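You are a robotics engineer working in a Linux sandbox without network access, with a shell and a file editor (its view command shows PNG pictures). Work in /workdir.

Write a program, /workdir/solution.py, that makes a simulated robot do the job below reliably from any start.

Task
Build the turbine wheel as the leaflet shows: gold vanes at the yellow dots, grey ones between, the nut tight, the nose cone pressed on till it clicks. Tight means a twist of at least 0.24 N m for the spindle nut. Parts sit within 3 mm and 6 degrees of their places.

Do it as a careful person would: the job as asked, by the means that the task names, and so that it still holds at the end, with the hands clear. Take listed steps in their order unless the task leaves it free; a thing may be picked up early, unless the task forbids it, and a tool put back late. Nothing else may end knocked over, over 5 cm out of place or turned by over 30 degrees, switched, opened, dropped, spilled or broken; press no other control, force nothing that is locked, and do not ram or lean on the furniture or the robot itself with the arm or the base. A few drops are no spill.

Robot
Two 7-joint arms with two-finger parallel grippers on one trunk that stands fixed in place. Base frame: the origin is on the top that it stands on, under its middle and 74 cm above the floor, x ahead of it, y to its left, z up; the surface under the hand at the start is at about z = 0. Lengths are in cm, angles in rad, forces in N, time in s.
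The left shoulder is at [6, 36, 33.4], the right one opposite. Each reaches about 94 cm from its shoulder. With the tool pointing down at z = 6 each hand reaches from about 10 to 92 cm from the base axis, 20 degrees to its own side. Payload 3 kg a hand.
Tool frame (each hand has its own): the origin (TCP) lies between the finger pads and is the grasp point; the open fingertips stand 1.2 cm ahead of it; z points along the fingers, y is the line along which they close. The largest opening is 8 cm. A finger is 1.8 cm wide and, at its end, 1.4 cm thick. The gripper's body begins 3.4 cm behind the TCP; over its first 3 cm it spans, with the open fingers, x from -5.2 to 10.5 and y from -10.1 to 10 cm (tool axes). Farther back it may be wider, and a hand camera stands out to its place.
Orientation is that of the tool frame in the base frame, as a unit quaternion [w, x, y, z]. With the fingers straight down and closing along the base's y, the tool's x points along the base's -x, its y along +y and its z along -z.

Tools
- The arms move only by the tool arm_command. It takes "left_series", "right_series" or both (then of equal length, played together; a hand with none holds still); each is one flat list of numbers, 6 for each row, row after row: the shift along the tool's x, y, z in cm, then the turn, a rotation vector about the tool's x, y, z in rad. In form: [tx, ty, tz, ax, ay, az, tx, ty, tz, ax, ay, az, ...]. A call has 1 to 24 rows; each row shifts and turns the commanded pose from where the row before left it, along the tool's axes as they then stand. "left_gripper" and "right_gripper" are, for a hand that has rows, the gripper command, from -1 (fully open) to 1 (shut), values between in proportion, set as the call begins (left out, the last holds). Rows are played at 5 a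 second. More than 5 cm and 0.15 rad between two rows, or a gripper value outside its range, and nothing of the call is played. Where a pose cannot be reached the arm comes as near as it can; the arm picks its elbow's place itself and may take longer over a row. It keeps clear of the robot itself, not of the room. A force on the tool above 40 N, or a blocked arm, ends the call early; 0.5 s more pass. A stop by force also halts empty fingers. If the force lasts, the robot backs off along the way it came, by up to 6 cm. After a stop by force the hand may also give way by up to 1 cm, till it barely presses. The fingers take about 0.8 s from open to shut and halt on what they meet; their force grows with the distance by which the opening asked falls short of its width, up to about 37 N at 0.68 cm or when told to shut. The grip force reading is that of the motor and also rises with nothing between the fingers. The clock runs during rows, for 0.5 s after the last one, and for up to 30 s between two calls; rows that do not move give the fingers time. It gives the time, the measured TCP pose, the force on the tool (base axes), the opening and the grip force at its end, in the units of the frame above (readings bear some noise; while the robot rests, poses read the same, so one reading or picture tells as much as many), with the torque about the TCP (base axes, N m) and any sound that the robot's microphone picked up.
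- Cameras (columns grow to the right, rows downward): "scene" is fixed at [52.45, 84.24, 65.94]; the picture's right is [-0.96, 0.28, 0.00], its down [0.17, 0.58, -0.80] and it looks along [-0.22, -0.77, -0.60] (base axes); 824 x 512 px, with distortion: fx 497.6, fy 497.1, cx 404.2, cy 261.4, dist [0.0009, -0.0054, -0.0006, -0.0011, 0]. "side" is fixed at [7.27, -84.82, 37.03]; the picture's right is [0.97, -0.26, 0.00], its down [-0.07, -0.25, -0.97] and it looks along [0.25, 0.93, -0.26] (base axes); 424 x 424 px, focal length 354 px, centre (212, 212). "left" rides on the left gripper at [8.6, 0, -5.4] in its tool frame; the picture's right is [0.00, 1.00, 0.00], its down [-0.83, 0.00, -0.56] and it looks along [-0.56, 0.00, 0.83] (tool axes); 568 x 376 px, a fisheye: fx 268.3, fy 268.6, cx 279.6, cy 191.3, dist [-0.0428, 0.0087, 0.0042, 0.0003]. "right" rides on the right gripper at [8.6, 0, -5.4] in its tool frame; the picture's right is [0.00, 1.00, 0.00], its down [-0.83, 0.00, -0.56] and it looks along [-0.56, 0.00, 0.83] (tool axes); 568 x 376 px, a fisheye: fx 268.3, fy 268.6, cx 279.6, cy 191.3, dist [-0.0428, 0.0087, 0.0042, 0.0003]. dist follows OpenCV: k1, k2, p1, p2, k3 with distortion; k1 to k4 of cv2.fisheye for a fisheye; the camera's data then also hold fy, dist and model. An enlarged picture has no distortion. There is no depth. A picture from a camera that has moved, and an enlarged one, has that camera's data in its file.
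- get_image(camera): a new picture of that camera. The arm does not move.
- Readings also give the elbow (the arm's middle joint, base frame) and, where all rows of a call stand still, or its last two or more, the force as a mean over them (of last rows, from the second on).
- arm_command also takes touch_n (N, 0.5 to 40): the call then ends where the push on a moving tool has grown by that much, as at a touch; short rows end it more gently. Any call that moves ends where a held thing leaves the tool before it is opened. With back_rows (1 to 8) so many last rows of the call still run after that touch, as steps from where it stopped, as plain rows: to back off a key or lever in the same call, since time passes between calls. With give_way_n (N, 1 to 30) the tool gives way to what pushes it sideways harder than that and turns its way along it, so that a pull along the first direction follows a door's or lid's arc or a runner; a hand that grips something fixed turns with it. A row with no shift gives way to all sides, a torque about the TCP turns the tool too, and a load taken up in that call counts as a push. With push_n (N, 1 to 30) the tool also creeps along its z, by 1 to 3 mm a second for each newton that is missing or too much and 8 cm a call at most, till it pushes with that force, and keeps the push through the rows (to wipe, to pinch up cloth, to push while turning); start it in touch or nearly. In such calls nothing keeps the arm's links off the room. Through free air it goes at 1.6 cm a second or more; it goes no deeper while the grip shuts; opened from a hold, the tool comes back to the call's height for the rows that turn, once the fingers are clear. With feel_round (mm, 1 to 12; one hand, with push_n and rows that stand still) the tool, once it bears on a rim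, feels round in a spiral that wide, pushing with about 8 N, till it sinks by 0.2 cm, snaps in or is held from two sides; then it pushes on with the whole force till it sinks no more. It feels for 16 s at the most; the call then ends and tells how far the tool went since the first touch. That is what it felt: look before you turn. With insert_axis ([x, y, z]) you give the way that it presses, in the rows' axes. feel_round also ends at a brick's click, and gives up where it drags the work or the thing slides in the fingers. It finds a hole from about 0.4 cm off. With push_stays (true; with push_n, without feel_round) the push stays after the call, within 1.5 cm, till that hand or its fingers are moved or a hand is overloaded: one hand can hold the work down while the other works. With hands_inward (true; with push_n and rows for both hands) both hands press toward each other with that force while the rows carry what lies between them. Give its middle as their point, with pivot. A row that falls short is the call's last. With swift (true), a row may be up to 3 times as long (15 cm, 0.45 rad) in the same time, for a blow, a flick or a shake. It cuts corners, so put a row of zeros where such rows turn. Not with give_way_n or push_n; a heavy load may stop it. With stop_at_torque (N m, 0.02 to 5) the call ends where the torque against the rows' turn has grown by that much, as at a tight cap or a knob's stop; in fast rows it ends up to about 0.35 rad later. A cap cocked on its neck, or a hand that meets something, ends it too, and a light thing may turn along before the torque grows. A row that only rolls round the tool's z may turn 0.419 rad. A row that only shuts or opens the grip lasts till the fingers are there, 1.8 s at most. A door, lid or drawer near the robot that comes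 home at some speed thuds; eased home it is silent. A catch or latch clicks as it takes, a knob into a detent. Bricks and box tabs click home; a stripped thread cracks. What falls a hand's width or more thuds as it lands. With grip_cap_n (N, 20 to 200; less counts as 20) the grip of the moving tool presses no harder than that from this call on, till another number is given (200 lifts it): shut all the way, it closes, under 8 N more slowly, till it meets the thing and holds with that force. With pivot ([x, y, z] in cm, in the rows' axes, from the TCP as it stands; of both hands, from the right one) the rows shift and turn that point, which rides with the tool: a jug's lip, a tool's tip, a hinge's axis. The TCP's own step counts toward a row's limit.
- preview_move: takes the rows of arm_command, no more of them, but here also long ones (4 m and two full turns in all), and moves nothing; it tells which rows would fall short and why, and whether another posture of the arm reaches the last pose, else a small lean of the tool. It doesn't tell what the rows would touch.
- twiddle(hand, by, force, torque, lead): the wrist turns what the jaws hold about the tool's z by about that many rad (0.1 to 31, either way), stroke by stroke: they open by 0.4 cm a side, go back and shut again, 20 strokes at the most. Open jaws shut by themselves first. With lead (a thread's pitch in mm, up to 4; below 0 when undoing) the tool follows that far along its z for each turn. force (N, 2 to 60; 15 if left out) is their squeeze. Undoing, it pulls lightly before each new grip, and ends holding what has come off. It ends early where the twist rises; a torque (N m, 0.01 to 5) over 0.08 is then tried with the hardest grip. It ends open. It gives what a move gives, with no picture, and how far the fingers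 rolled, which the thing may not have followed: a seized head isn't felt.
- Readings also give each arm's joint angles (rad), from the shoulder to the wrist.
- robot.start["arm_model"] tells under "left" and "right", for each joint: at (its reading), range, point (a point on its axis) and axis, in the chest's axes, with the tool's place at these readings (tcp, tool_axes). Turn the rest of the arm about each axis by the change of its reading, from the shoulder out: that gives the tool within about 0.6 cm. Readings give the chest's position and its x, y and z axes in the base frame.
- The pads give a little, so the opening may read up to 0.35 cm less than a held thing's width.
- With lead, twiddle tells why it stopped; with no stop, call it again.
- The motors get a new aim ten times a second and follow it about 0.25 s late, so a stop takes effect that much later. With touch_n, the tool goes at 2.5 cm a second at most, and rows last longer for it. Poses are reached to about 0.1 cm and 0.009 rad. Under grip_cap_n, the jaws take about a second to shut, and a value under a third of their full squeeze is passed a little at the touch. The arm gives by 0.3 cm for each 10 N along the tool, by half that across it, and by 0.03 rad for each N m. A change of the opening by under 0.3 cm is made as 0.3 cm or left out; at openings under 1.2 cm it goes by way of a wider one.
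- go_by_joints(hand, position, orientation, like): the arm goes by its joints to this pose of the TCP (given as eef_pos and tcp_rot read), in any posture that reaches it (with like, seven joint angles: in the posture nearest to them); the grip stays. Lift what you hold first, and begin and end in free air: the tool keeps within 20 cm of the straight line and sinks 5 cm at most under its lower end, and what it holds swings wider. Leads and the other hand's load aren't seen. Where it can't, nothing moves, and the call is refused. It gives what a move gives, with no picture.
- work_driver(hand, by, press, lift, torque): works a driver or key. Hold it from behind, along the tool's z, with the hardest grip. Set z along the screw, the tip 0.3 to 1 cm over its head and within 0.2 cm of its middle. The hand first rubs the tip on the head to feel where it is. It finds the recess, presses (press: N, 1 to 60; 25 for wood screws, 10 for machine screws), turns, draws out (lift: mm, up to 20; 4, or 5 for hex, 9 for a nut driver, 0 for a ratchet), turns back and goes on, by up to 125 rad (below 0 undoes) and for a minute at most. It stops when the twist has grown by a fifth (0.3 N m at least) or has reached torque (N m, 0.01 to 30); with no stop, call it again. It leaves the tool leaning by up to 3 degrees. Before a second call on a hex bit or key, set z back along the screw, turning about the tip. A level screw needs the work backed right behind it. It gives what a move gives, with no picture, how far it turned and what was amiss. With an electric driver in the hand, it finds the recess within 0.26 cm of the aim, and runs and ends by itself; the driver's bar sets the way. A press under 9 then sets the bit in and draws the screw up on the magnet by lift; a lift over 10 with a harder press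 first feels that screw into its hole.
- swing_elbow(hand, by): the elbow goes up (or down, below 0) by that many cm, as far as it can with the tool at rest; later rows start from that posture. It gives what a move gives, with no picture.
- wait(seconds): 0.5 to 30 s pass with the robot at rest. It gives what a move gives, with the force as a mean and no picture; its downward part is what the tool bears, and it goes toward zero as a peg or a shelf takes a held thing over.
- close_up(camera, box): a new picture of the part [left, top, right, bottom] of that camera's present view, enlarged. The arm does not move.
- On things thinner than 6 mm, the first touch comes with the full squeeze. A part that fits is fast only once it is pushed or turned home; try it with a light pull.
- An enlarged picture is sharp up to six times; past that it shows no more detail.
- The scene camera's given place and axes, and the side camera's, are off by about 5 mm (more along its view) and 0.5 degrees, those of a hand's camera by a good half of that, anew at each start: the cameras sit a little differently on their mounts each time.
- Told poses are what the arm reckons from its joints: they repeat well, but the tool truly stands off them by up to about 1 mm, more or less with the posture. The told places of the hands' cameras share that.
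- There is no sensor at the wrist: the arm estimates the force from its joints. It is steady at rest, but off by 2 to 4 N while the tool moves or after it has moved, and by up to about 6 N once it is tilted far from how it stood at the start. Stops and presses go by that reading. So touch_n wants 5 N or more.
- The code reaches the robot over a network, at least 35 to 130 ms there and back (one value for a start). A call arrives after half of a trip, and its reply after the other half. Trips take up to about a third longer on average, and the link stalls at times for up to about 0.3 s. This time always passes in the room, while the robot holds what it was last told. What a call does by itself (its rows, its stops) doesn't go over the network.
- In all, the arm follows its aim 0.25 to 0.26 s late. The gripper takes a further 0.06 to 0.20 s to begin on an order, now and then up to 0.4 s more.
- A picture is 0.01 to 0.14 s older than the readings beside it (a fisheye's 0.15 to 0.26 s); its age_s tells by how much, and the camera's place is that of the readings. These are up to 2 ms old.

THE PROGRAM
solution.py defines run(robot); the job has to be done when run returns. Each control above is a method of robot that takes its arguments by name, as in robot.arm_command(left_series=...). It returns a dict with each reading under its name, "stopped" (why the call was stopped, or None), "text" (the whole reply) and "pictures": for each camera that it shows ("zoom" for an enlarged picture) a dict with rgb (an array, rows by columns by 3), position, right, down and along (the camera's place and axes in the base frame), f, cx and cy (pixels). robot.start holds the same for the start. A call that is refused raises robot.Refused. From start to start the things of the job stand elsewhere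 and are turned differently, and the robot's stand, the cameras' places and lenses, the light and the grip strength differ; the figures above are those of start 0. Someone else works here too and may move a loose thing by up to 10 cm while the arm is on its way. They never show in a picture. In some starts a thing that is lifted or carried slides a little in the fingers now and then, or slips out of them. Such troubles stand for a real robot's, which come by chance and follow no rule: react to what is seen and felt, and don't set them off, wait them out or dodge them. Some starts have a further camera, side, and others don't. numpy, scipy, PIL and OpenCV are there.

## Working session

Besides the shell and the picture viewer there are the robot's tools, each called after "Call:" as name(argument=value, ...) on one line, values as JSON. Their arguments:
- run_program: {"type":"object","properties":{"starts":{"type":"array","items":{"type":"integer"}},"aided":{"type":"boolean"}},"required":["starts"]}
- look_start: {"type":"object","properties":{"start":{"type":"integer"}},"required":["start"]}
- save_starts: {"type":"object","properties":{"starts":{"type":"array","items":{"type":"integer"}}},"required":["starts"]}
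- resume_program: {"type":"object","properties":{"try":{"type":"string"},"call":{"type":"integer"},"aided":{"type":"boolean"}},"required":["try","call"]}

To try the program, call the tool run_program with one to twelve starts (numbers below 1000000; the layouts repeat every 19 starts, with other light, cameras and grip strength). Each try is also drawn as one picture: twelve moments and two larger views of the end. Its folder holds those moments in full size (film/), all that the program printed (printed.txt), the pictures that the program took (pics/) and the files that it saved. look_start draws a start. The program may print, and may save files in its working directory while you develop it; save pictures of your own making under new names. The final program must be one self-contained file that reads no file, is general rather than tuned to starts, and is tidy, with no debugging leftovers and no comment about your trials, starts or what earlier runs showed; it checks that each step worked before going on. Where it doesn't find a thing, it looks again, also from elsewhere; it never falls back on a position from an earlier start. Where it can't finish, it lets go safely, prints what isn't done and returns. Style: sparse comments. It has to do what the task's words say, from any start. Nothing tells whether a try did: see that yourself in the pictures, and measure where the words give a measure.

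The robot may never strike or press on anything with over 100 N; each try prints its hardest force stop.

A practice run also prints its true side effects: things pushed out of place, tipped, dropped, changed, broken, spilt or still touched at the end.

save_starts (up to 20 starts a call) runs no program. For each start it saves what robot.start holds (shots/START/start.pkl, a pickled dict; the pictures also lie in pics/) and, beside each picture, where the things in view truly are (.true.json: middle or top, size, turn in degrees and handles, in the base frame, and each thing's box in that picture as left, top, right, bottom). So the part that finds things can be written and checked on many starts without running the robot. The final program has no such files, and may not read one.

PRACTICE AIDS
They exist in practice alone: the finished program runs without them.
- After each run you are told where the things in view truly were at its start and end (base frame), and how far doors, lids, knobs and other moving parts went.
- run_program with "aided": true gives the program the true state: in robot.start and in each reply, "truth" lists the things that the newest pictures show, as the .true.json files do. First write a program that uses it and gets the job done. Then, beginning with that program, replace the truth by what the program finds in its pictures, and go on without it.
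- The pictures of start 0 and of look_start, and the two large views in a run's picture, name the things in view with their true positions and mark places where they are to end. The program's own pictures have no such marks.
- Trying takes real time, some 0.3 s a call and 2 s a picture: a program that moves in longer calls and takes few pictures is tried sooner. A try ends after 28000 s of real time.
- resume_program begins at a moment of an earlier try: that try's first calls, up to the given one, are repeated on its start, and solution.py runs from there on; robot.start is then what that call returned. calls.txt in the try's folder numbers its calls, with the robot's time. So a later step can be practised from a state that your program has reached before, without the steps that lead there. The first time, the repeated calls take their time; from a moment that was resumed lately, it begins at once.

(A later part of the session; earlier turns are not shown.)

```bash
cd /workdir && cat src/e_vision.py src/f_hand.py
```

```text
MOUNT = pose((8.6, 0, -5.4))
MOUNT[:3, :3] = Rotation.from_matrix([[0, -0.8268, -0.5625], [1, 0, 0], [0, -0.5625, 0.8268]]).as_matrix()
FISHEYE_F, FISHEYE_CENTRE = 266.0, np.array([279.6, 191.3])
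SIGHT = np.array([-np.sin(0.38), 0, np.cos(0.38)])
COLOURS = ('mat', 'red', 'gold', 'blue', 'grey')
Fit = namedtuple('Fit', 'place score weight')

# How far a part may be from where it is expected: shifts and turns in its own frame.
LYING = np.array([1, 1, 0.04, 0.004, 0.004, 0.5])
FREE = np.array([1, 1, 1, 0.1, 0.1, 0.1])


def offset(A, B):
    D = inv(A) @ B
    return np.r_[D[:3, 3], turn_of(D)]


def nudges(*axes):
    """All poses on a grid; each axis is (its index in an offset, span, step)."""
    values = [[0.0]] * 6
    for index, span, step in axes:
        values[index] = np.linspace(-span, span, 1 + 2 * int(round(span / step)))
    rows = np.array(list(product(*values)))
    T = np.tile(np.eye(4), (len(rows), 1, 1))
    T[:, :3, 3], T[:, :3, :3] = rows[:, :3], Rotation.from_rotvec(rows[:, 3:]).as_matrix()
    return T


class View:
    """An enlarged picture of a hand's camera."""

    def __init__(self, picture, hand):
        self.rgb, self.f = picture['rgb'], picture['f']
        self.centre = np.array([picture['cx'], picture['cy']])
        axes = Rotation.from_matrix(np.c_[picture['right'], picture['down'], picture['along']]).as_matrix()
        self.tool = pose(hand.tool[:3, 3])
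        self.tool[:3, :3] = axes @ MOUNT[:3, :3].T
        self.hand, self.aim, self.opening = hand, hand.aim, hand.opening
        self.size = np.array(self.rgb.shape[1::-1])
        self.soft = cv2.GaussianBlur(16 * np.sqrt(self.rgb.astype(np.float32) + 8), (0, 0), 1.0)
        logs = np.log(cv2.GaussianBlur(self.rgb.astype(np.float32), (0, 0), 1.2) + 6)
        tint = logs[..., [0, 2]] - logs[..., 1:2]
        if hand.mat_tint is None:
            hand.mat_tint = np.median(tint[(tint[..., 0] < -0.08) & (tint[..., 1] < -0.05)], 0)
        red, blue = np.moveaxis(tint - hand.mat_tint, -1, 0)
        tests = [(abs(red) < 0.12) & (abs(blue) < 0.16), (red > 0.7) & (blue > -0.4), blue < -0.3,
                 (blue > 0.4) & (red < 0.2), (red > 0) & (blue > -0.16)]
        self.colour = np.select(tests, range(len(COLOURS)), len(COLOURS)).astype(np.uint8)
        self.fingers = Shape(1)
        for x0, y0, z0, x1, y1, z1 in finger_boxes(self.opening):
            self.fingers.prism(rectangle(x0, x1, y0, y1), z0, z1, edges=False)

    @property
    def camera(self):
        return self.tool @ self.hand.mount

    def project(self, P):
        Q = apply(inv(self.camera), P)
        return self.centre + self.f * Q[..., :2] / np.maximum(Q[..., 2:], 0.1)

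    def shows(self, pixels, margin=0):
        return ((pixels >= margin) & (pixels <= self.size - 1 - margin)).all(-1)

    def lookup(self, pixels):
        u, v = np.moveaxis(np.clip(pixels.round(), 0, self.size - 1).astype(int), -1, 0)
        return v, u

    def has(self, colour, P):
        pixels = self.project(P)
        return self.shows(pixels) & (self.colour[self.lookup(pixels)] == COLOURS.index(colour))

    def clear(self, P, screens=()):
        """Which points are in the picture, with neither the fingers nor these things in front of them."""
        keep = self.shows(self.project(P), 6)
        for shape, place in [(self.fingers, self.tool)] + [(t.kind.shape, t.place) for t in screens]:
            keep &= ~shape.hides(apply(inv(place), P), apply(inv(place), self.camera[:3, 3]), 0.02)
        return keep

    def exposed(self, shape, place, screens):
        P, tangents = shape.visible(apply(inv(place), self.camera[:3, 3]))
        keep = self.clear(apply(place, P), screens)
        return P[keep], tangents[keep]

    def edges_near(self, P, tangents, reach):
        """For each point of a model's edge, the picture's edge across from it, its normal and its strength."""
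        pixels = self.project(P)
        t = self.project(P + 0.01 * tangents) - pixels
        t /= norm(t)[:, None] + 1e-9
        n, steps = t[:, ::-1] * [-1, 1], np.arange(-reach - 2, reach + 3)
        grid = pixels[:, None, None] + steps[:, None, None] * n[:, None, None] + np.linspace(-3, 3, 5)[:, None] * t[:, None, None]
        grid = grid.astype(np.float32).reshape(len(P), -1, 2)
        profile = cv2.remap(self.soft, grid, None, cv2.INTER_LINEAR, borderMode=cv2.BORDER_REPLICATE)
        profile = profile.reshape(len(P), len(steps), 5, 3).mean(2)
        slope = norm(profile[:, 2:] - profile[:, :-2]) / 2
        before, peak, after = slope[:, :-2], slope[:, 1:-1], slope[:, 2:]
        merit = np.where((peak >= after) & (peak > before), np.sqrt(peak), 0) * np.exp(-(steps[2:-2] / reach) ** 2)
        best = np.arange(len(P)), merit.argmax(1)
        a, b, c = before[best], peak[best], after[best]
        across = steps[2:-2][best[1]] + np.clip(0.5 * (a - c) / np.minimum(a - 2 * b + c, -1e-6), -1, 1)
        return pixels + across[:, None] * n, n, np.clip((b - 1.5) / 4, 0, 1) * (merit[best] > 0)

    def edge_maps(self, reach):
        """For eight directions, how near each pixel is to an edge that runs that way."""
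        gx, gy = (cv2.Sobel(self.soft, -1, dx, 1 - dx, scale=1 / 8) for dx in (1, 0))
        xx, yy, xy = (gx * gx).sum(2), (gy * gy).sum(2), (gx * gy).sum(2)
        strength, angle = np.clip((np.sqrt(xx + yy) - 2) / 4, 0, 1), np.arctan2(2 * xy, xx - yy) + np.float32(PI)
        kernel = cv2.getStructuringElement(cv2.MORPH_ELLIPSE, (2 * reach - 1,) * 2)
        maps = [strength * np.maximum(np.cos(angle - k * np.float32(PI / 4)), 0) ** 2 for k in range(8)]
        return np.array([cv2.GaussianBlur(cv2.dilate(m, kernel), (0, 0), reach / 2) for m in maps])

    def fit(self, shape, guess, spread, screens=(), start=None, reaches=(6, 4, 3)):
        """Moves a shape till its edges lie on the picture's. The score is the share of edges found."""
        T = guess if start is None else start
        for reach in reaches:
            P, tangents = self.exposed(shape, T, screens)
            if len(P) < 20:
                return Fit(T, 0.0, np.zeros((6, 6)))
            target, n, strength = self.edges_near(apply(T, P), tangents @ T[:3, :3].T, reach)
            for _ in range(6):
                M = inv(self.camera) @ T
                Q = apply(M, P)
                miss = ((self.centre + self.f * Q[:, :2] / Q[:, 2:] - target) * n).sum(1)
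                pull = np.c_[n, -(n * Q[:, :2]).sum(1) / Q[:, 2]] * self.f / Q[:, 2:] @ M[:3, :3]
                J = np.c_[pull, np.cross(P, pull)]
                w = 0.25 * strength / (1 + (miss / max(0.8, reach / 4)) ** 2)
                weight = J.T @ (J * w[:, None])
                step = -np.linalg.solve(weight + np.diag(spread ** -2), J.T @ (w * miss) + offset(guess, T) / spread ** 2)
                T = T @ pose(step[:3], step[3:])
        tolerance = max(1.0, 0.03 * self.f / Q[:, 2].mean())
        return Fit(T, np.mean(strength * np.exp(-0.5 * (miss / tolerance) ** 2)), weight)

    def locate(self, shape, guess, moves, spread, screens=()):
        """Tries a shape at all these moves from the guess, and fits the likeliest."""
        P, tangents = self.exposed(shape, guess, screens)
        if len(P) < 20:
            return Fit(guess, 0.0, np.zeros((6, 6)))
        some = np.random.default_rng(0).permutation(len(P))[:160]
        places = guess @ moves
        pixels, ahead = (self.project(p[some] @ places[:, :3, :3].transpose(0, 2, 1) + places[:, None, :3, 3])
                         for p in (P, P + 0.01 * tangents))
        way = np.round(np.arctan2(*np.moveaxis(ahead - pixels, -1, 0)[::-1]) * 8 / PI).astype(int) % 8
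        reach = max(2, round(0.08 * self.f / norm(guess[:3, 3] - self.camera[:3, 3])))
        merit = (self.edge_maps(reach)[(way, *self.lookup(pixels))] * self.shows(pixels)).mean(1)
        fits = []
        for _ in range(3):
            k = merit.argmax()
            fits.append(self.fit(shape, guess, spread, screens, places[k], (2 * reach + 2, reach + 2, 4, 3)))
            merit[norm(pixels - pixels[k]).mean(1) < 2.5 * reach] = -1
        return max(fits, key=lambda fit: fit.score)

    def share(self, colour, thing, screens=()):
        """The share of a thing's outline that shows this colour."""
        eye = apply(inv(thing.place), self.camera[:3, 3])
        P = thing.kind.body
        P = apply(thing.place, P[thing.kind.shape.hides(P + (P - eye) * 0.5, eye, -0.06)])
        P = P[self.clear(P, screens)]
        return self.has(colour, P).mean() if len(P) > 5 else 0.0

    def plan(self, z, scale=6, half=30):
        """The colours on a level plane, seen from above, and the grid of their places."""
        eye, ahead = self.camera[:3, 3], self.camera[:3, :3] @ np.r_[self.size / 2 - self.centre, self.f]
        middle = np.round(eye + ahead * (z - eye[2]) / ahead[2])
        steps = np.arange(-half * scale, half * scale + 1) / scale
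        grid = np.stack([*np.meshgrid(middle[0] + steps, middle[1] + steps), np.full((len(steps),) * 2, z)], -1)
        pixels = self.project(grid)
        return np.where(self.shows(pixels), self.colour[self.lookup(pixels)], 255), grid


def outline(kind, yaw, scale=6):
    """Weights that average over a part's outline from above, and over a band round it."""
    half = int((kind.radius + 1.5) * scale)
    grid = np.stack(np.meshgrid(*[np.arange(-half, half + 1) / scale] * 2), -1).reshape(-1, 2)
    inside = kind.shape.hides(apply(flat(0, 0, 0, -yaw), level(grid, -1)), np.array([0, 0, 1e4])).reshape(2 * half + 1, -1)
    apart = cv2.distanceTransform(np.uint8(~binary_fill_holes(inside)), cv2.DIST_L2, 3) / scale
    band = (apart > 0.6) & (apart < 1.2)
    return inside / inside.sum(), band / band.sum()


def detect(view, kinds):
    """The parts of these kinds that stand on the mat in a view from above."""
    colours, grid = view.plan(1.1)
    mat, found = np.float32(colours == 0), []
    for kind in kinds:
        own = np.float32(colours == COLOURS.index(kind.colour))
        yaws = np.arange(36) * PI / 18 if kind.shape is VANE else [0.0]
        merits = []
        for yaw in yaws:
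            inside, band = kind.outlines.get(yaw) or kind.outlines.setdefault(yaw, outline(kind, yaw))
            merits.append(cv2.filter2D(own, -1, inside) + 0.7 * cv2.filter2D(mat, -1, band) - 0.7)
        merit, way = np.max(merits, 0), np.argmax(merits, 0)
        for _ in range(len(kind.seats) + 4):
            at = np.unravel_index(merit.argmax(), merit.shape)
            if merit[at] < 0.66:
                break
            guesses = [flat(*grid[at][:2], 0, yaws[way[at]] + turn) for turn in kind.turns]
            fit = max((view.fit(kind.shape, g, LYING, reaches=(7, 5, 3, 2)) for g in guesses), key=lambda f: f.score)
            if fit.score > 0.42 and fit.score + merit[at] > 1.25:
                found.append((fit.score + merit[at] + 0.1 * kind.radius, Thing(kind, fit.place)))
            merit[norm(grid - grid[at]) < 0.9 * kind.radius] = 0
    kept = []
    for _, thing in sorted(found, key=lambda f: -f[0]):
        kept += [] if any(overlap(thing, other) for other in kept) else [thing]
    return kept


def overlap(a, b):
    reach = max(min(-a.kind.low[0], a.kind.high[1]), min(-b.kind.low[0], b.kind.high[1]))
    return norm((a.middle - b.middle)[:2]) < reach + 0.4


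class Setback(Exception):
    """A step did not work; it can be tried again."""


Reach = namedtuple('Reach', 'cost hand posture park')
ROLLS = np.arange(-3.6, 2.06, 0.025)
PARKS = [np.array([turn - out, -0.4, -turn, 2.25, -0.35 * np.sin(turn), 1.0, -0.8])
         for out in (1.25, 1.7) for turn in (0.0, 0.5, -0.5, 1.0, -1.0, 1.5)]
WIDE, FINE = 1.5, 0.25


class Hand:
    """One arm with its gripper and camera."""

    def __init__(self, name, robot):
        self.name, self.robot = name, robot
        self.arm = Arm(name, robot.start)
        self.room = self.other = self.load = self.grip = self.mat_tint = None
        self.mount = MOUNT
        self.park, self.shunned, self.crowded = None, np.zeros((0, 7)), []
        self.random = np.random.default_rng(0)
        self.read(robot.start)
        self.aim, self.settled = self.tool, True

    def read(self, reply):
        w, x, y, z = reply[self.name + '_tcp_rot']
        self.tool = pose(reply[self.name + '_eef_pos'], Rotation.from_quat([x, y, z, w]).as_rotvec())
        self.q = np.array(reply[self.name + '_joint angles'])
        self.opening = reply[self.name + '_opening']
        self.force, self.twist = np.array(reply[self.name + '_force']), reply[self.name + '_ft_torque'][2]

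    def call(self, control, **arguments):
        reply = getattr(self.robot, control)(**arguments)
        self.read(reply)
        self.settled = control == 'wait'
        return reply

    def rows(self, goal, step, turn=0.13):
        shift, rotation = goal[:3, 3] - self.aim[:3, 3], turn_of(inv(self.aim) @ goal)
        n = int(np.clip(np.ceil(max(norm(shift) / step, norm(rotation) / turn) - 1e-6), 1, 24))
        rows = [np.r_[(self.aim @ pose(turn=rotation * i / n))[:3, :3].T @ shift, rotation] / n for i in range(n)]
        return {self.name + '_series': np.ravel(rows).tolist()}

    def can_slide(self, goal):
        return 'every row is in reach' in self.robot.preview_move(**self.rows(goal, 2))['text']

    def slide(self, goal, step=3.0, turn=0.13, **options):
        """A straight move. Rows count from the commanded pose, which is kept in aim."""
        start = self.aim
        reply = self.call('arm_command', **self.rows(goal, step, turn), **options)
        self.aim = goal
        if "on the row's line" in (reply['stopped'] or ''):
            line = goal[:3, 3] - start[:3, 3]
            s = np.clip((self.tool[:3, 3] - start[:3, 3]) @ line / max(line @ line, 1e-9), 0, 1)
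            self.aim = pose(start[:3, 3] + s * line, turn_of(start @ pose(turn=s * turn_of(inv(start) @ goal))))
        elif reply['stopped']:
            self.aim = self.tool
        return reply

    def jaws(self, width):
        """Opens to this width; 0 grips with the full force."""
        reply = self.call('arm_command', **{self.name + '_series': [0] * 6, self.name + '_gripper': 1 - min(width, 8) / 4})
        if reply['stopped']:
            self.aim = self.tool
        return reply

    def look(self, point, radius):
        """An enlarged picture of the ball of this radius round a point."""
        if not self.settled:
            self.call('wait', seconds=0.5)
        x, y, z = apply(inv(self.tool @ self.mount), point)
        centre = FISHEYE_CENTRE + FISHEYE_F * np.arctan2(np.hypot(x, y), z) * np.array([x, y]) / max(np.hypot(x, y), 1e-6)
        half = np.clip(FISHEYE_F * np.arctan2(radius, norm([x, y, z])), 48, 140)
        centre = np.clip(centre, half, np.array([568, 376]) - half)
        box = np.r_[centre - half, centre + half].round().astype(int).tolist()
        return View(self.robot.close_up(camera=self.name, box=box)['pictures']['zoom'], self)

    def other_balls(self, park):
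        return self.other.arm.balls(park) + [0, 0, 0, 2]

    def reach(self, path, boxes, scenery, hover_boxes=None):
        """The best posture at the first pose of a straight path, and a place for the other arm; or None."""
        path, room = np.array(path), self.room
        high = self.arm.postures(path[0], ROLLS)
        low = self.arm.postures(path[-1], ROLLS) if len(path) > 1 else high
        if not len(high) or not len(low) or box_gap(path, boxes, room.body) < 0:
            return None
        if room.hand_gap(path, boxes, scenery) < FINE:
            return None
        if room.hand_gap(path[0], boxes if hover_boxes is None else hover_boxes, scenery) < WIDE:
            return None
        jump = cdist(high, low, 'chebyshev')
        pairs = np.stack([high, low[jump.argmin(1)]], 1)
        cost = self.arm.strain(pairs).mean(1) + 0.5 * jump.min(1) + 0.05 * np.abs(high - self.q).sum(1)
        usable = (jump.min(1) < 0.8) & (self.arm.slack(pairs).min(1) > 0.06)
        usable &= cdist(high, self.shunned, 'chebyshev').min(1, initial=9) > 0.3
        pairs, cost = pairs[usable], cost[usable]
        if len(pairs):
            cost = np.where(room.link_gap(self.arm, pairs).min(1) > 0, cost, np.inf)
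        if not np.isfinite(cost).any():
            return None
        links, best = self.arm.balls(pairs)[:, :, :13], None
        for park in sorted(PARKS, key=lambda p: p is not self.other.park):
            if any(park is p and norm(at - path[0, :3, 3]) < 10 for at, p in self.crowded):
                continue
            others = self.other_balls(park)
            gap = np.minimum(ball_gap(links, others).min(1), box_gap(path, boxes, others, 8))
            total = np.where(gap > 0.5, cost, np.inf) + 0.2 * (park is not self.other.park) + 0.2 * np.maximum(8 - gap, 0)
            if total.min() < (best.cost if best else np.inf):
                best = Reach(total.min(), self, pairs[total.argmin(), 0], park)
            if best and best.cost <= cost.min() + 0.2:
                break
        return best

    def vantage(self, point, distance, pitches, yaws):
        """The best posture from which the camera has a free view of a point."""
        boxes, scenery, found = hand_boxes(8, self.load), self.room.scenery(), []
        for pitch, yaw in product(pitches, yaws):
            T = downward(yaw, pitch)
            eye = point - distance * apply(T, SIGHT)
            T[:3, 3] = eye - apply(T, MOUNT[:3, 3])
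            if not in_the_way(eye, point, np.vstack([self.room.body - [0, 0, 0, 1.5], self.room.leaflet])):
                found.append(self.reach([T], boxes, scenery))
        return min(filter(None, found), key=lambda r: r.cost, default=None)

    def route(self, goal, barred):
        """Postures that lead to the goal by straight lines in joint space, clear of everything."""
        room, arm = self.room, self.arm
        boxes, scenery, others = hand_boxes(self.opening, self.load), room.scenery(), self.other_balls(self.other.q)

        def gap(a, b):
            q = np.linspace(a, b, 2 + int(np.abs(b - a) @ [25, 25, 25, 25, 15, 15, 5]))
            T = arm.tool(q)
            return min(room.link_gap(arm, q).min(), ball_gap(arm.balls(q)[:, :13], others).min(),
                       box_gap(T, boxes, np.vstack([room.body, others])), room.hand_gap(T, boxes, scenery) - WIDE)

        nodes, verdicts = [self.q, goal], {}
        ends = [min(0, gap(q, q)) - 0.1 for q in nodes]
        for stage in range(8):
            weights = cdist(nodes, nodes, 'chebyshev') + 0.3 * cdist(nodes, nodes, 'cityblock') + 0.3
            while True:
                for (i, j), clear in verdicts.items():
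                    weights[i, j] = weights[i, j] if clear else np.inf
                before = shortest_path(weights, indices=0, return_predecessors=True)[1]
                if before[1] < 0:
                    break
                chain = [1]
                while chain[0]:
                    chain.insert(0, before[chain[0]])
                for i, j in zip(chain, chain[1:]):
                    if (i, j) not in verdicts:
                        need = min([0] + [ends[k] for k in (i, j) if k < 2])
                        refused = any(np.allclose([nodes[i], nodes[j]], edge, atol=0.02) for edge in barred)
                        verdicts[i, j] = not refused and gap(nodes[i], nodes[j]) > need
                if all(verdicts[edge] for edge in zip(chain, chain[1:])):
                    return [nodes[i] for i in chain[1:]]
            for s, height in product((0, 0.5, 1), (room.floor + 21, room.floor + 31)):
                q = self.q + s * (goal - self.q) + self.random.normal(0, 0.1 * stage, 7)
                T = pose([*self.random.normal(0, 2 * stage, 2), 0]) @ arm.tool(q)
                T[2, 3] = max(T[2, 3], height)
                options = arm.postures(T, ROLLS)
                options = options[arm.slack(options) > 0.1]
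                if len(options):
                    q = options[norm(options - q).argmin()]
                    nodes += [q] if gap(q, q) > 0 else []
        raise Setback(f'no free way for the {self.name} arm')

    def hop(self, q):
        """Long swings are halved: the robot then keeps to the line, and lets a held part tilt on the way."""
        tcp = self.arm.tool(np.linspace(self.q, q, 9))[:, :3, 3]
        if norm(tcp - np.linspace(tcp[0], tcp[-1], 9)).max() > 14 or tcp[:, 2].min() < tcp[[0, -1], 2].min() - 3.5:
            self.hop((self.q + q) / 2)
        T = self.arm.tool(q)
        x, y, z, w = Rotation.from_matrix(T[:3, :3]).as_quat()
        try:
            reply = self.call('go_by_joints', hand=self.name, position=T[:3, 3].tolist(),
                              orientation=[w, x, y, z], like=q.tolist())
        except self.robot.Refused:
            if not self.load or abs(q - self.q).max() < 0.4:
                raise
            self.hop((self.q + q) / 2)
            return self.hop(q)
        self.aim = self.tool if reply['stopped'] else T
        if reply['stopped']:
            raise Setback(reply['stopped'])

    def travel(self, goal):
        self.park, barred = None, []
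        for _ in range(3):
            q = goal
            try:
                for q in self.route(goal, barred):
                    self.hop(q)
                return
            except self.robot.Refused:
                barred.append([self.q, q])
        self.shunned = np.vstack([self.shunned, goal])
        self.crowded.append((self.arm.tool(goal)[:3, 3], self.other.park))
        raise Setback(f'the robot finds no way for the {self.name} arm')

    def go_park(self, park):
        if park is not self.park:
            self.travel(park)
            self.park = park

    def go(self, reach):
        self.other.go_park(reach.park)
        self.travel(reach.posture)
```

```bash
cd /workdir && cat src/g_bench.py
```

```text
class GiveUp(Exception):
    """The job cannot be finished."""


SURVEY = [(42, 0), (42, 30), (42, -30), (16, -22), (16, 22), (36, -56), (12, -56), (36, 58), (12, 56), (16, 0)]
ROUND = np.arange(12) * PI / 6


class Bench:
    """The two hands, and what they have seen of the table."""

    def __init__(self, robot):
        self.hands = [Hand(name, robot) for name in ('left', 'right')]
        self.room = Room([hand.arm.shoulder for hand in self.hands])
        for hand, other in zip(self.hands, self.hands[::-1]):
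            hand.room, hand.other = self.room, other
        self.cells = np.stack(np.meshgrid(np.arange(-20, 91.0), np.arange(-90, 91.0), [0.0]), -1)[:, :, 0]
        self.mat = np.zeros(self.cells.shape[:2], np.float32)
        self.random = np.random.default_rng(1)

    def view_of(self, point, distance, radius, pitches, yaws=ROUND, hands=None):
        """Takes a hand's camera to where it sees a point; None if there is no such place."""
        for pitch in pitches:
            found = filter(None, (hand.vantage(point, distance, [pitch], yaws) for hand in hands or self.hands))
            for reach in sorted(found, key=lambda r: r.cost + 0.3 * (r.hand.park is not None)):
                try:
                    reach.hand.go(reach)
                except Setback:
                    continue
                return reach.hand.look(point, radius)
        return None

    def overhead(self, spot, hands=None):
        """A view from above. The mat's map gets 1 where it has shown and -1 where something else has."""
        view = self.view_of(np.array([*spot[:2], 0.0]), 46, 23, (0.38, 0.15, 0.6, -0.1, 0.8), hands=hands)
        if view:
            self.mat[view.shows(view.project(self.cells), 25) & (self.mat == 0)] = -1
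            self.mat[view.has('mat', self.cells)] = 1
        return view

    def spots(self):
        """Places to look down on: all over the table, then all over again from other angles."""
        return SURVEY + [np.add(spot, self.random.uniform(-11, 11, 2)) for spot in SURVEY]

    def find_leaflet(self):
        """Its foot is a straight edge of its width, with mat in front of it and at both ends."""
        half, best = Room.LEAFLET[0] / 2, (2.0, None)
        grid = level(np.stack(np.meshgrid(*[np.arange(-28, 29.0)] * 2), -1).reshape(-1, 2), 0)
        for yaw in np.arange(-0.6, 0.61, 0.03):
            x, y = apply(flat(0, 0, 0, -yaw), grid)[:, :2].T.reshape(2, 57, 57)
            front, under = (abs(x + 1.5) < 1.5) & (abs(y) < half), (abs(x - 2.5) < 2.5) & (abs(y) < half)
            ends, beyond = under & (abs(y) > half - 3), (abs(x - 2.5) < 2.5) & (abs(abs(y) - half - 1.5) < 1.5)
            kernel = sum(k * m / m.sum() for k, m in ((1, front), (-0.5, under), (-0.5, ends), (1, beyond)))
            merit = cv2.filter2D(self.mat, -1, kernel, borderType=cv2.BORDER_CONSTANT)
            if merit.max() > best[0]:
                best = merit.max(), flat(*self.cells.reshape(-1, 3)[merit.argmax()], yaw)
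        return best[1]

    def find_fixtures(self):
        views, stands = [], []
        for spot in self.spots():
            view = self.overhead(spot)
            if view:
                views.append(view)
                stands = stands or detect(view, [STAND])
            foot = self.find_leaflet() if len(views) >= 3 else None
            if stands and foot is not None:
                self.room.built.append(stands[0])
                self.room.set_leaflet(foot)
                return views
        raise GiveUp('the stand or the leaflet is not to be seen')

    def calibrate(self):
        """Finds how each camera sits on its hand, and the stand's exact place, from views all round it."""
        stand, sightings = self.room.built[0], []
        point = apply(stand.place, (0, 0, 5))
        moves = nudges((0, 1, 0.17), (1, 1, 0.17), (2, 0.6, 0.3))
        for i, hand in enumerate(self.hands):
            for k in range(8):
                if sum(j == i for j, *_ in sightings) == 4:
                    break
                yaws = k * PI / 2 + (k > 3) * PI / 4 + np.array([0, 0.3, -0.3])
                view = self.view_of(point, 21, 9, [(0.05, 0.4), (0.4, 0.05)][k % 2], yaws, [hand])
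                if not view:
                    continue
                fit = view.locate(STAND.shape, stand.place, moves, FREE)
                if not sightings:
                    fit = view.locate(STAND.shape, fit.place, nudges((5, PI / 3, 0.02)), FREE)
                    stand.place = flat(*stand.place[:3, 3], yaw_of(fit.place))
                if fit.score > 0.45:
                    doubt = np.linalg.inv(fit.weight) + np.diag(np.repeat([0.04, 0.001], 3) ** 2)
                    sightings.append((i, view.tool, inv(view.camera) @ fit.place, np.linalg.inv(np.linalg.cholesky(doubt))))
            if sum(j == i for j, *_ in sightings) < 2:
                raise GiveUp(f'the {hand.name} camera gets no good view of the stand')

        def misses(x):
            mounts, place = [MOUNT @ pose(m[:3], m[3:]) for m in x[3:].reshape(2, 6)], flat(x[0], x[1], 0, x[2])
            return np.concatenate([scale @ offset(seen, inv(tool @ mounts[i]) @ place) for i, tool, seen, scale in sightings]
                                  + [x[3:] / np.tile(np.repeat([0.3, 0.006], 3), 2)])

        x = least_squares(misses, np.r_[stand.place[:2, 3], yaw_of(stand.place), np.zeros(12)], loss='soft_l1', f_scale=2).x
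        stand.place = flat(x[0], x[1], 0, x[2])
        for hand, m in zip(self.hands, x[3:].reshape(2, 6)):
            hand.mount = MOUNT @ pose(m[:3], m[3:])

    def note(self, view):
        """Brings the list of loose parts up to date with a view from above."""
        room = self.room
        seen = [t for t in detect(view, ORDER) if ball_gap(level([t.middle], 0), room.body) > -2
                and norm(t.middle - room.built[0].middle * [1, 1, 0]) > 6.5]
        room.loose = seen + [t for t in room.loose if view.share('mat', t) < 0.95 and not any(overlap(t, s) for s in seen)]

    def lacking(self, kinds):
        things = self.room.loose + self.room.built + [hand.load for hand in self.hands if hand.load]
        return [kind for kind in kinds if sum(t.kind is kind for t in things) < len(kind.seats)]

    def search(self, kinds, spots):
        for spot in spots:
            if not self.lacking(kinds):
                break
            view = self.overhead(spot)
            if view:
                self.note(view)

    def survey(self):
        views = self.find_fixtures()
        self.calibrate()
        for view in views:
            self.note(view)
        self.search(ORDER, self.spots()[len(views):])
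```

```bash
cd /workdir && cat src/h_job.py
```

```text
Pick = namedtuple('Pick', 'reach thing place grip path')
Put = namedtuple('Put', 'reach seat place path')
TAKE_GAP, LEAVE_GAP, TOUCH = 1.3, 0.75, 8
# How far a held part may have slid: the jaws leave it only one plane to move in.
HELD = np.array([0.15, 0.1, 0.1, 0.02, 0.04, 0.05])
SLID = np.array([1, 0.1, 1, 0.02, 0.5, 0.05])
PLACED = np.array([0.1, 0.1, 0.06, 0.003, 0.003, 0.01])
MOUNTED = np.array([0.1, 0.1, 0.06, 0.01, 0.01, 0.06])
SEATED = np.array([0.15, 0.1, 0.5, 0.05, 0.05, 0.05])
NEARBY = nudges((0, 1.05, 0.15), (1, 1.05, 0.15), (5, 0.15, 0.05))
SLIDES = nudges((0, 0.9, 0.13), (2, 0.9, 0.13), (4, 0.5, 0.07))


class Job(Bench):
    def __init__(self, robot):
        super().__init__(robot)
        self.hosts, self.taken, self.to_check = {}, set(), []

    def seat_place(self, kind, seat):
        return self.hosts[kind.host].place @ kind.seats[seat]

    def seated(self, kind, seat):
        return Thing(kind, self.seat_place(kind, seat) @ (DROOP if kind.shape is VANE else np.eye(4)))

    def free_seats(self, kind):
        return [seat for seat in range(len(kind.seats)) if (kind, seat) not in self.taken]

    def ways_down(self, hand, kind, place, hold, scenery):
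        """The best straight way between a hover and a hold on a part that stands at this place."""
        tool, load = place @ hold.tool, Thing(kind, inv(hold.tool))
        boxes = hand_boxes(hold.width + TAKE_GAP, load)
        for out in ((0, 0, 8), -9 * tool[:3, 2], (0, 0, 13)):
            path = [pose(s * np.array(out)) @ tool for s in np.linspace(1, 0, 9)]
            reach = hand.reach(path, boxes[:-1], scenery, boxes)
            if reach and box_gap(np.array(path[:-1]), boxes[-1:], scenery) > 0.1:
                return reach, path
        return None, None

    def picks(self, thing, grips, hands, scenery=None):
        scenery = self.room.scenery(without=thing) if scenery is None else scenery
        for hold, hand, spin in product(grips, hands, thing.kind.spins):
            place = thing.place @ spin
            reach, path = self.ways_down(hand, thing.kind, place, hold, scenery)
            if reach:
                yield Pick(reach, thing, place, hold, path)

    def way_in(self, kind, place, held):
        """The tool's straight way from its hover to where it lets a part go at this place."""
        tool = place @ inv(held)
        end = max(tool[2, 3] + 0.03, LET_GO.get(kind, 0))
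        start = tool[2, 3] + 4.2 if kind.shape is VANE else tool[2, 3] - place[2, 3] + SPINDLE_TIP + 2.6
        return [raised(tool, z - tool[2, 3]) for z in np.linspace(start, end, 7)]

    def puts(self, hand, load, width):
        kind, scenery = load.kind, self.room.scenery()
        boxes = hand_boxes(width + LEAVE_GAP, load)
        for seat, spin in product(self.free_seats(kind), kind.spins):
            place = self.seat_place(kind, seat) @ spin
            path = self.way_in(kind, place, load.place)
            reach = hand.reach(path, boxes[:-1], scenery, boxes)
            if reach:
                yield Put(reach, seat, place, path)

    def plan(self, things):
        """The best pick that lets the same hand build the part in. Parts with few ways go first."""
        kind, options = things[0].kind, []
        for hand, hold in product(self.hands, kind.grips):
            puts = list(self.puts(hand, Thing(kind, inv(hold.tool)), hold.width))
            if puts:
                effort = min(put.reach.cost for put in puts) + 3 * tilt_of(hold.tool @ downward(0))
                options += [(effort + pick.reach.cost, pick) for t in things for pick in self.picks(t, [hold], [hand])]
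        ways = {t: len({pick.reach.hand for _, pick in options if pick.thing is t}) for t in things}
        return min(options, key=lambda o: o[0] + 0.3 * ways[o[1].thing], default=(0, None))[1]

    def steer(self, hand, goal, view, **options):
        """Slides so that the tool, as it stood for this view, comes to the goal."""
        goal = goal @ inv(view.tool) @ view.aim
        if not hand.can_slide(goal):
            hand.shunned = np.vstack([hand.shunned, hand.q])
            raise Setback(f'the {hand.name} arm cannot go on from this posture')
        return hand.slide(goal, **options)

    def check_load(self, hand):
        if hand.load and hand.opening < hand.grip.width - 0.7:
            name, hand.load = hand.load.kind.name, None
            self.to_check.append(hand.tool[:2, 3])
            raise Setback(f'the {name} slipped out of the fingers')

    def take(self, pick):
        hand, thing, kind = pick.reach.hand, pick.thing, pick.thing.kind
        hand.jaws(pick.grip.width + TAKE_GAP)
        hand.go(pick.reach)
        view = hand.look(thing.middle, kind.radius + 2)
        others = [t for t in self.room.built + self.room.loose if t is not thing]
        lying = pick.place[2, 3] < 0.2 and tilt_of(pick.place) < 0.05
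        fit = view.locate(kind.shape, pick.place, NEARBY, LYING if lying else FREE, self.room.built)
        if fit.score < 0.4 or view.share(kind.colour, Thing(kind, fit.place), others) < 0.35:
            self.room.loose.remove(thing)
            self.to_check.append(thing.middle)
            raise Setback(f'the {kind.name} is not where it was')
        thing.place = place = flat(*fit.place[:2, 3], 0, yaw_of(fit.place)) if lying else fit.place
        path = np.array([place @ inv(pick.place) @ T for T in pick.path])
        if self.room.hand_gap(path, hand_boxes(hand.opening), self.room.scenery(without=thing)) < FINE - 0.1:
            raise Setback(f'the {kind.name} needs another grip')
        self.steer(hand, path[0], view)
        hover = hand.aim
        reply = self.steer(hand, path[4], view, step=2)
        if not reply['stopped']:
            reply = self.steer(hand, path[-1], view, step=0.4, touch_n=TOUCH)
        if not reply['stopped']:
            hand.jaws(0)
            if abs(hand.opening - pick.grip.width + 0.1) < 0.35:
                held = inv(hand.tool) @ place
                held[1, 3] = inv(pick.grip.tool)[1, 3]
                hand.load, hand.grip = Thing(kind, held), pick.grip
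                self.room.loose.remove(thing)
            else:
                hand.jaws(pick.grip.width + TAKE_GAP)
        hand.slide(hover, step=1.5)
        if not hand.load:
            self.to_check.append(thing.middle)
            raise Setback(f'the fingers missed the {kind.name}')
        self.check_load(hand)

    def see_load(self, hand, view):
        """Measures how the part sits in the fingers now."""
        load = hand.load
        guess = view.tool @ load.place
        firm = view.fit(load.kind.shape, guess, HELD, reaches=(10, 6, 4, 3))
        slid = view.locate(load.kind.shape, guess, SLIDES, SLID)
        fit = slid if slid.score > firm.score + 0.06 else firm
        if fit.score < 0.3:
            raise Setback(f'the {load.kind.name} is not to be made out in the fingers')
        load.place = inv(view.tool) @ fit.place

    def see_host(self, kind, view):
        host = self.hosts[kind.host]
        screens = [t for t in self.room.built if t is not host]
        if view.hand.load:
            screens.append(Thing(kind, view.tool @ view.hand.load.place))
        fit = view.fit(host.kind.shape, host.place, PLACED if host.kind is STAND else MOUNTED, screens)
        return fit.place if fit.score > 0.25 else host.place

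    def look_over(self, hand, kind):
        """One picture of both the fingers and the wheel."""
        eye, host = (hand.tool @ hand.mount)[:3, 3], self.hosts[kind.host].place
        P = np.vstack([apply(hand.tool @ hand.load.place, kind.shape.skin) if hand.load else hand.tool[:3, 3],
                       apply(host, level(polygon(5.5, 12), 1))]) - eye
        P /= norm(P)[:, None]
        middle = (P.min(0) + P.max(0)) / 2
        return hand.look(eye + middle, norm(middle) * np.tan(np.arccos((P @ middle).min() / norm(middle)) + 0.04))

    def line_up(self, hand, put):
        """Corrects the hover till the part is seen right over its seat. Gives the last view and the way in."""
        kind = hand.load.kind
        spin = inv(self.hosts[kind.host].place) @ put.place
        for _ in range(4):
            view = self.look_over(hand, kind)
            self.check_load(hand)
            self.see_load(hand, view)
            path = np.array(self.way_in(kind, self.see_host(kind, view) @ spin, hand.load.place))
            if self.room.hand_gap(path, hand_boxes(hand.opening + LEAVE_GAP), self.room.scenery()) < 0:
                break
            error = offset(view.tool, path[0])
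            self.steer(hand, path[0], view, step=1)
            if norm(error[:3]) < 0.3 and norm(error[3:]) < 0.05:
                return view, path
        raise Setback(f'the {kind.name} does not line up')

    def fit_in(self, hand):
        kind = hand.load.kind
        puts = list(self.puts(hand, hand.load, hand.grip.width))
        if not puts:
            raise Setback(f'no seat is in reach with this hold on the {kind.name}')
        rival = {put.seat for put in self.puts(hand.other, hand.load, hand.grip.width)} if len(kind.seats) > 1 else ()
        put = min(puts, key=lambda p: p.reach.cost + (p.seat in rival) + (kind is NUT) * abs(p.reach.posture[6] + 0.8))
        hand.go(put.reach)
        self.check_load(hand)
        view, path = self.line_up(hand, put)
        hover = hand.aim
        reply = self.steer(hand, path[-1], view, step=0.25, touch_n=TOUCH)
        self.check_load(hand)
        if reply['stopped'] and hand.tool[2, 3] - path[-1, 2, 3] > 0.45:
            hand.slide(hover, step=1)
            raise Setback(f'the {kind.name} caught on the way in')
        clicked = kind is CONE and self.press(hand, 0.75)
        upright = path[-1] @ hand.load.place @ kind.grips[0].tool
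        hand.load = None
        hand.jaws(hand.grip.width + LEAVE_GAP)
        if kind is NUT:
            self.steer(hand, raised(upright, LET_GO[NUT] - upright[2, 3]), view, step=0.3, touch_n=TOUCH)
            self.screw_nut(hand)
        hand.slide(raised(hand.aim, hover[2, 3] - hand.aim[2, 3]), step=1.5)
        if kind is CONE and not clicked:
            self.press_tip(hand, upright, view)
        self.inspect(hand, kind, put.seat)

    def inspect(self, hand, kind, seat):
        """A part that is not seen in its seat stays a loose part."""
        hand.jaws(8)
        view = self.look_over(hand, kind)
        thing = self.seated(kind, seat)
        wanted = self.see_host(kind, view) @ inv(self.hosts[kind.host].place) @ thing.place
        fit = view.locate(kind.shape, wanted, nudges((2, 0.2, 0.1)), SEATED, self.room.built)
        error = offset(wanted, fit.place)
        if fit.score < 0.45 or view.share(kind.colour, Thing(kind, fit.place), self.room.built) < 0.5:
            fit = view.locate(kind.shape, raised(wanted, 3), nudges((2, 3, 0.1), (4, 0.2, 0.05)), FREE, self.room.built)
        elif norm(error[:3]) < 0.25 and norm(error[3:5]) < 0.09:
            self.taken.add((kind, seat))
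            self.room.built.append(thing)
            if kind is DISC:
                self.hosts[DISC] = thing
            return
        if fit.score > 0.45:
            self.room.loose.append(Thing(kind, fit.place))
        self.to_check.append(thing.middle)
        raise Setback(f'the {kind.name} is not in its seat')

    def screw_nut(self, hand):
        for _ in range(5):
            reply = hand.call('twiddle', hand=hand.name, by=31, force=15, torque=TIGHT + 0.01, lead=PITCH_MM)
            hand.aim = hand.tool
            if 'torque' in (reply['stopped'] or ''):
                break
        middle = hand.aim
        for _ in range(5):
            hand.slide(middle @ flat(0, 0, 0, -0.6), turn=0.4)
            hand.jaws(0)
            hand.slide(middle @ flat(0, 0, 0, 0.6), turn=0.4)
            twist = hand.twist
            hand.jaws(hand.grip.width + LEAVE_GAP)
            print('twist', round(twist, 2), round(hand.twist, 2))
        hand.slide(middle, turn=0.4)

    def press(self, hand, depth):
        """Presses down by steps till a click is heard, and takes the push off again."""
        start = hand.aim
        for down in np.arange(0.15, depth + 0.01, 0.15):
            reply = hand.slide(raised(start, -down), step=0.1)
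            if reply.get('heard') or reply['stopped']:
                break
        hand.slide(raised(start, hand.tool[2, 3] - start[2, 3]))
        return bool(reply.get('heard'))

    def press_tip(self, hand, upright, view):
        tip = raised(upright, CONE.seats[0][2, 3] + CONE.high[2] + 1.3 - upright[2, 3])
        self.steer(hand, raised(tip, 2.5), view)
        hand.jaws(0)
        self.steer(hand, tip, view, step=0.2, touch_n=TOUCH)
        self.press(hand, 1.05)
        self.steer(hand, raised(tip, 2.5), view)

    def finished_wheel(self):
        things = [self.hosts[STAND]] + [self.seated(kind, seat) for kind in ORDER for seat in range(len(kind.seats))]
        return np.vstack([self.room.leaflet] + [level(apply(t.place, t.kind.shape.skin), 0) for t in things])

    def set_aside(self, hand):
        """Stands the held part on bare mat, where it can be taken with a grip to build with."""
        kind, stand, scenery = hand.load.kind, self.hosts[STAND].place[:3, 3], self.room.scenery()
        room = cv2.distanceTransform(np.uint8(self.mat > 0), cv2.DIST_L2, 3)
        spots = self.cells[::3, ::3][room[::3, ::3] > kind.radius + 2]
        spots = spots[(cdist(spots, scenery[:, :3]).min(1) > kind.radius + 2.5) & (norm(spots - stand) > 12 + kind.radius)]
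        spots = spots[np.argsort(norm(spots - stand) + 0.2 * norm(spots - hand.tool[:3, 3]))]
        hold, later = Grip(inv(hand.load.place), hand.grip.width), np.vstack([scenery, self.finished_wheel()])
        for need, spot, yaw in product((2, 1), spots[:40], ROUND):
            place = flat(*spot, yaw)
            reach, path = self.ways_down(hand, kind, raised(place, 0.05), hold, scenery)
            if reach and sum(any(self.picks(Thing(kind, place), kind.grips[:1], [h], later)) for h in self.hands) >= need:
                break
        else:
            raise Setback(f'there is no room to put the {kind.name} down')
        hand.go(reach)
        self.check_load(hand)
        hand.slide(path[4], step=2)
        hand.slide(path[-1], step=0.3, touch_n=TOUCH)
        self.check_load(hand)
        hand.load = None
        hand.jaws(hold.width + TAKE_GAP)
        self.room.loose.append(Thing(kind, place))
        hand.slide(path[0], step=1.5)
        self.to_check.append(spot)

    def move_aside(self, things):
        for hold in things[0].kind.spare_grips:
            picks = [pick for thing in things for pick in self.picks(thing, [hold], self.hands)]
            if picks:
                pick = min(picks, key=lambda p: p.reach.cost)
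                self.take(pick)
                self.set_aside(pick.reach.hand)
                return True
        return False

    def make_room(self):
        """Moves away one part that the growing wheel would put out of reach. False if there is none."""
        wheel, stand = self.finished_wheel(), self.hosts[STAND].place[:3, 3]
        for thing in self.room.loose:
            if thing.kind not in (SLEEVE, DISC) and norm(thing.middle - stand) < 24:
                if not any(self.picks(thing, thing.kind.grips, self.hands, wheel)) and self.move_aside([thing]):
                    return True
        return False

    def add(self, kind):
        """Takes the next step toward filling the seats of a kind of part. False if they are all filled."""
        if not self.free_seats(kind):
            return False
        if not self.holder():
            self.search([kind], self.spots())
            things = [t for t in self.room.loose if t.kind is kind]
            if not things:
                raise GiveUp(f'a {kind.name} is nowhere to be seen')
            pick = self.plan(things)
            if not pick:
                if self.move_aside(things):
                    return True
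                raise Setback(f'the {kind.name} is out of reach')
            self.take(pick)
        self.fit_in(self.holder())
        return True

    def holder(self):
        return next((hand for hand in self.hands if hand.load), None)

    def persist(self, step, tries=12):
        """Repeats a step till it has nothing left to do. A hold that fails twice is given up for a new one."""
        setbacks = in_a_row = 0
        for _ in range(40):
            try:
                hand = self.holder()
                if hand:
                    self.check_load(hand)
                    if in_a_row > 1 or not any(hand.grip is g for g in hand.load.kind.grips) or step == self.make_room:
                        self.set_aside(hand)
                while self.to_check and not self.holder():
                    view = self.overhead(self.to_check.pop())
                    if view:
                        self.note(view)
                if not step():
                    return
                in_a_row = 0
            except Setback as setback:
                print(f'Trying again: {setback}.')
                setbacks, in_a_row = setbacks + 1, (in_a_row + 1) * bool(self.holder())
                if setbacks > tries:
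                    raise GiveUp(setback)
        raise GiveUp('no headway')

    def prepare(self):
        self.survey()
        self.hosts[STAND] = self.room.built[0]
        self.hosts[DISC] = self.seated(DISC, 0)

    def build(self):
        self.persist(self.make_room)
        for kind in ORDER:
            self.persist(lambda: self.add(kind))


def run(robot):
    job = Job(robot)
    try:
        job.prepare()
        job.build()
    except GiveUp as reason:
        print('Not finished:', reason)
```

```bash
cd /workdir && cat dev/trace.py dev/resume.py dev/mk.sh dev/load.py; ls runs | tail; ls runs/027_start7
```

```text
import pickle,time,traceback
np.set_printoptions(precision=3,suppress=True,linewidth=200)
LOG=open('trace.txt','w'); VIEWS=[]; DEPTH=[0]
def log(*a): print(*a,file=LOG,flush=True)
def _wrap(cls,name,after=None,before=None):
    f=getattr(cls,name)
    def g(self,*a,**k):
        if before: before(self,*a,**k)
        r=f(self,*a,**k)
        if after: after(self,r,*a,**k)
        return r
    setattr(cls,name,g)
NC=[0]
def _call(h,r,control,**a):
    extra={k:v for k,v in a.items() if 'series' not in k and k not in('like','orientation','position','hand')}
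    log(f"  t={r['time']:.0f} {h.name[0]} {control[:7]} {extra} -> {h.tool[:3,3]} F{h.force} M{h.twist} o={h.opening} g={r[h.name+'_finger_force']}",'STOP '+r['stopped'] if r['stopped'] else '','HEARD '+str(r.get('heard')) if r.get('heard') else '')
_wrap(Hand,'call',_call)
_hc=Hand.call; NOW=[0]; HOPS=[]
def _hc2(h,control,**a):
    q0=h.q.copy()
    try:
        r=_hc(h,control,**a); NOW[0]=r['time']
        if control=='go_by_joints': HOPS.append((h.name,q0,np.array(a['like']),h.other.q.copy(),h.q.copy(),h.opening))
        return r
    except h.robot.Refused as e:
        if control=='go_by_joints': HOPS.append((h.name,q0,np.array(a['like']),h.other.q.copy(),None,h.opening))
        log('  REFUSED',h.name,control,e,'q',h.q,'to',np.array(a.get('like',0)),np.array(a.get('position',0))); raise
Hand.call=_hc2
import io,zlib
def _consts(robot): return [robot,STAND,*ORDER,*PARKS]+[g for k in ORDER for g in k.grips]
def _dump(job):
    ids={id(c):i for i,c in enumerate(_consts(job.hands[0].robot))}; cl={Job:'Job',Hand:'Hand',Arm:'Arm',Room:'Room',Thing:'Thing',Grip:'Grip'}
    class P(pickle.Pickler):
        def persistent_id(s,o): return cl.get(o) if isinstance(o,type) else ids.get(id(o))
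    b=io.BytesIO(); P(b).dump(job); return zlib.compress(b.getvalue())
def _undump(data,robot):
    class U(pickle.Unpickler):
        def persistent_load(s,i): return globals()[i] if isinstance(i,str) else _consts(robot)[i]
    return U(io.BytesIO(zlib.decompress(data))).load()
STATES={}
def _save(job,*a):
    job.hands[0].robot.wait(seconds=0.5) if 0 else None
    STATES[NOW[0]]=_dump(job); log('## state',NOW[0])
_wrap(Job,'add',None,_save); _wrap(Job,'make_room',None,_save)
def _look(h,v,point,radius):
    v.n=len(VIEWS); v.rec=dict(hand=h.name,jpg=cv2.imencode('.png',v.rgb)[1],f=v.f,centre=v.centre,tool=v.tool,aim=v.aim,opening=v.opening,mount=h.mount,tint=h.mat_tint,fits=[],
        load=h.load and (h.load.kind.name,h.load.place.copy()),built=[(t.kind.name,t.place.copy()) for t in h.room.built])
    VIEWS.append(v.rec); log(f' view {v.n} f={v.f:.0f} tool-aim',offset(h.aim,v.tool))
_wrap(Hand,'look',_look)
_NAMES={id(k.shape):k.name for k in (STAND,)+ORDER}
def _in(*a,**k): DEPTH[0]+=1
def _fit(what):
    def g(v,r,shape,guess,*a,**k):
        DEPTH[0]-=1
        if DEPTH[0]==0:
            v.rec['fits'].append((what,_NAMES[id(shape)],guess.copy(),r.place.copy(),r.score)); log(f'   {what} {_NAMES[id(shape)]} score {r.score:.2f} off',offset(guess,r.place))
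    return g
_wrap(View,'fit',_fit('fit'),_in); _wrap(View,'locate',_fit('locate'),_in)
_detect=detect
def detect(view,kinds):
    DEPTH[0]+=1; r=_detect(view,kinds); DEPTH[0]-=1
    log('   detect',view.n,[(t.kind.name,*t.middle[:2].round(1).tolist()) for t in r]); return r
for _n in ('take','fit_in','set_aside','move_aside','make_room','calibrate','inspect','screw_nut','press','press_tip','add'):
    if hasattr(Job,_n): _wrap(Job,_n,None,lambda s,*a,_n=_n,**k: log('==',_n,[getattr(x,'name',None) or (x.thing.kind.name,x.reach.hand.name,x.thing.middle[:2],round(tilt_of(x.grip.tool@downward(0)),2)) for x in a if hasattr(x,'name') or hasattr(x,'thing')],'cpu',round(time.process_time())))
_wrap(Bench,'survey',lambda s,r: log('stand',s.room.built[0].place[:2,3],np.degrees(yaw_of(s.room.built[0].place)),[offset(MOUNT,h.mount) for h in s.hands]))
_si=Setback.__init__
def _sb(self,*a): log('!! SETBACK',*a); _si(self,*a)
Setback.__init__=_sb
_run=run
def run(robot):
    try: _run(robot)
    except Exception: print(traceback.format_exc()[-1500:]); log(traceback.format_exc())
    finally: pickle.dump(VIEWS,open('views.pkl','wb')); pickle.dump(STATES,open('states.pkl','wb')); pickle.dump(HOPS,open('hops.pkl','wb'))
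# resume.py run time [extra.py] -> writes solution.py that goes on from that saved state; prints the call number
import sys,pickle,base64,subprocess
run,t=sys.argv[1],float(sys.argv[2])
S=pickle.load(open(f'/workdir/runs/{run}/states.pkl','rb')); k=min(S,key=lambda x:abs(x-t))
calls=[l.split() for l in open(f'/workdir/runs/{run}/calls.txt') if l.split()[0].isdigit()]
n=[c for c in calls if float(c[1])<=k+0.11 and c[3] not in('preview_move','close_up')][-1]
open('/tmp/res.py','w').write(f'''
import base64
_STATE=base64.b64decode({base64.b64encode(S[k])!r})
_J=Job
def Job(robot):
    global Job
    Job=_J
    job=_undump(_STATE,robot)
    for h in job.hands: h.read(robot.start); h.settled=False
    job.prepare=lambda: job.__dict__.pop('prepare')
    return job
''')
subprocess.run(['/workdir/dev/mk.sh','dev/trace.py','/tmp/res.py']+sys.argv[3:]); print(k,n)
#!/bin/bash
cd /workdir; cat src/*.py "$@" > solution.py; python3 -c "import ast;ast.parse(open('solution.py').read())"
import glob,pickle,re,sys,time,json
for f in sorted(glob.glob('/workdir/src/*.py')): exec(compile(open(f).read(),f,'exec'))
np.set_printoptions(precision=3,suppress=True,linewidth=190)
class FakeHand:
    def __init__(s,name): s.name=name; s.mount=MOUNT; s.mat_tint=None; s.load=None
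def mkview(d,hand):
    hand.tool=hand.aim=d['tool']; hand.opening=d['opening']; R=d['tool'][:3,:3]@MOUNT[:3,:3]
    return View(dict(rgb=d['rgb'],f=d['f'],cx=d['centre'][0],cy=d['centre'][1],right=R[:,0],down=R[:,1],along=R[:,2]),hand)
def views_of(run):
    hands={n:FakeHand(n) for n in('left','right')}
    D=pickle.load(open(f'/workdir/runs/{run}/views.pkl','rb'))
    return [mkview(d,hands[d['hand']]) for d in D],hands,D
def montage(ims,cols,size,out='/tmp/m.png'):
    ims=[cv2.resize(i,(size,size),interpolation=cv2.INTER_AREA if size<i.shape[0] else cv2.INTER_CUBIC) for i in ims]
    ims+= [ims[0]*0]*(-len(ims)%cols)
    cv2.imwrite(out,np.vstack([np.hstack(ims[i:i+cols]) for i in range(0,len(ims),cols)])[...,::-1])
def draw(v,thing,im=None,screens=(),col=(255,0,0),sc=1):
    im=np.ascontiguousarray(v.rgb.copy()) if im is None else im
    P,_=v.exposed(thing.kind.shape,thing.place,screens)
    for u in v.project(apply(thing.place,P)):
        u=(u+0.5)*sc-0.5
        cv2.circle(im,(int(u[0]*16),int(u[1]*16)),14,col,-1,cv2.LINE_AA,4)
    return im
L=pickle.load(open('/workdir/dev/layouts.pkl','rb'))
def truth(s):
    return json.load(open(f'/workdir/shots/{s%19}/pics/000_scene.true.json'))['things']
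023_start0
024_start0
025_start0
025_start11
025_start3
025_start7
026_start3
027_start0
027_start11
027_start7
calls.txt
film
film.png
hops.pkl
pics
printed.txt
solution.py
states.pkl
trace.txt
views.pkl
```

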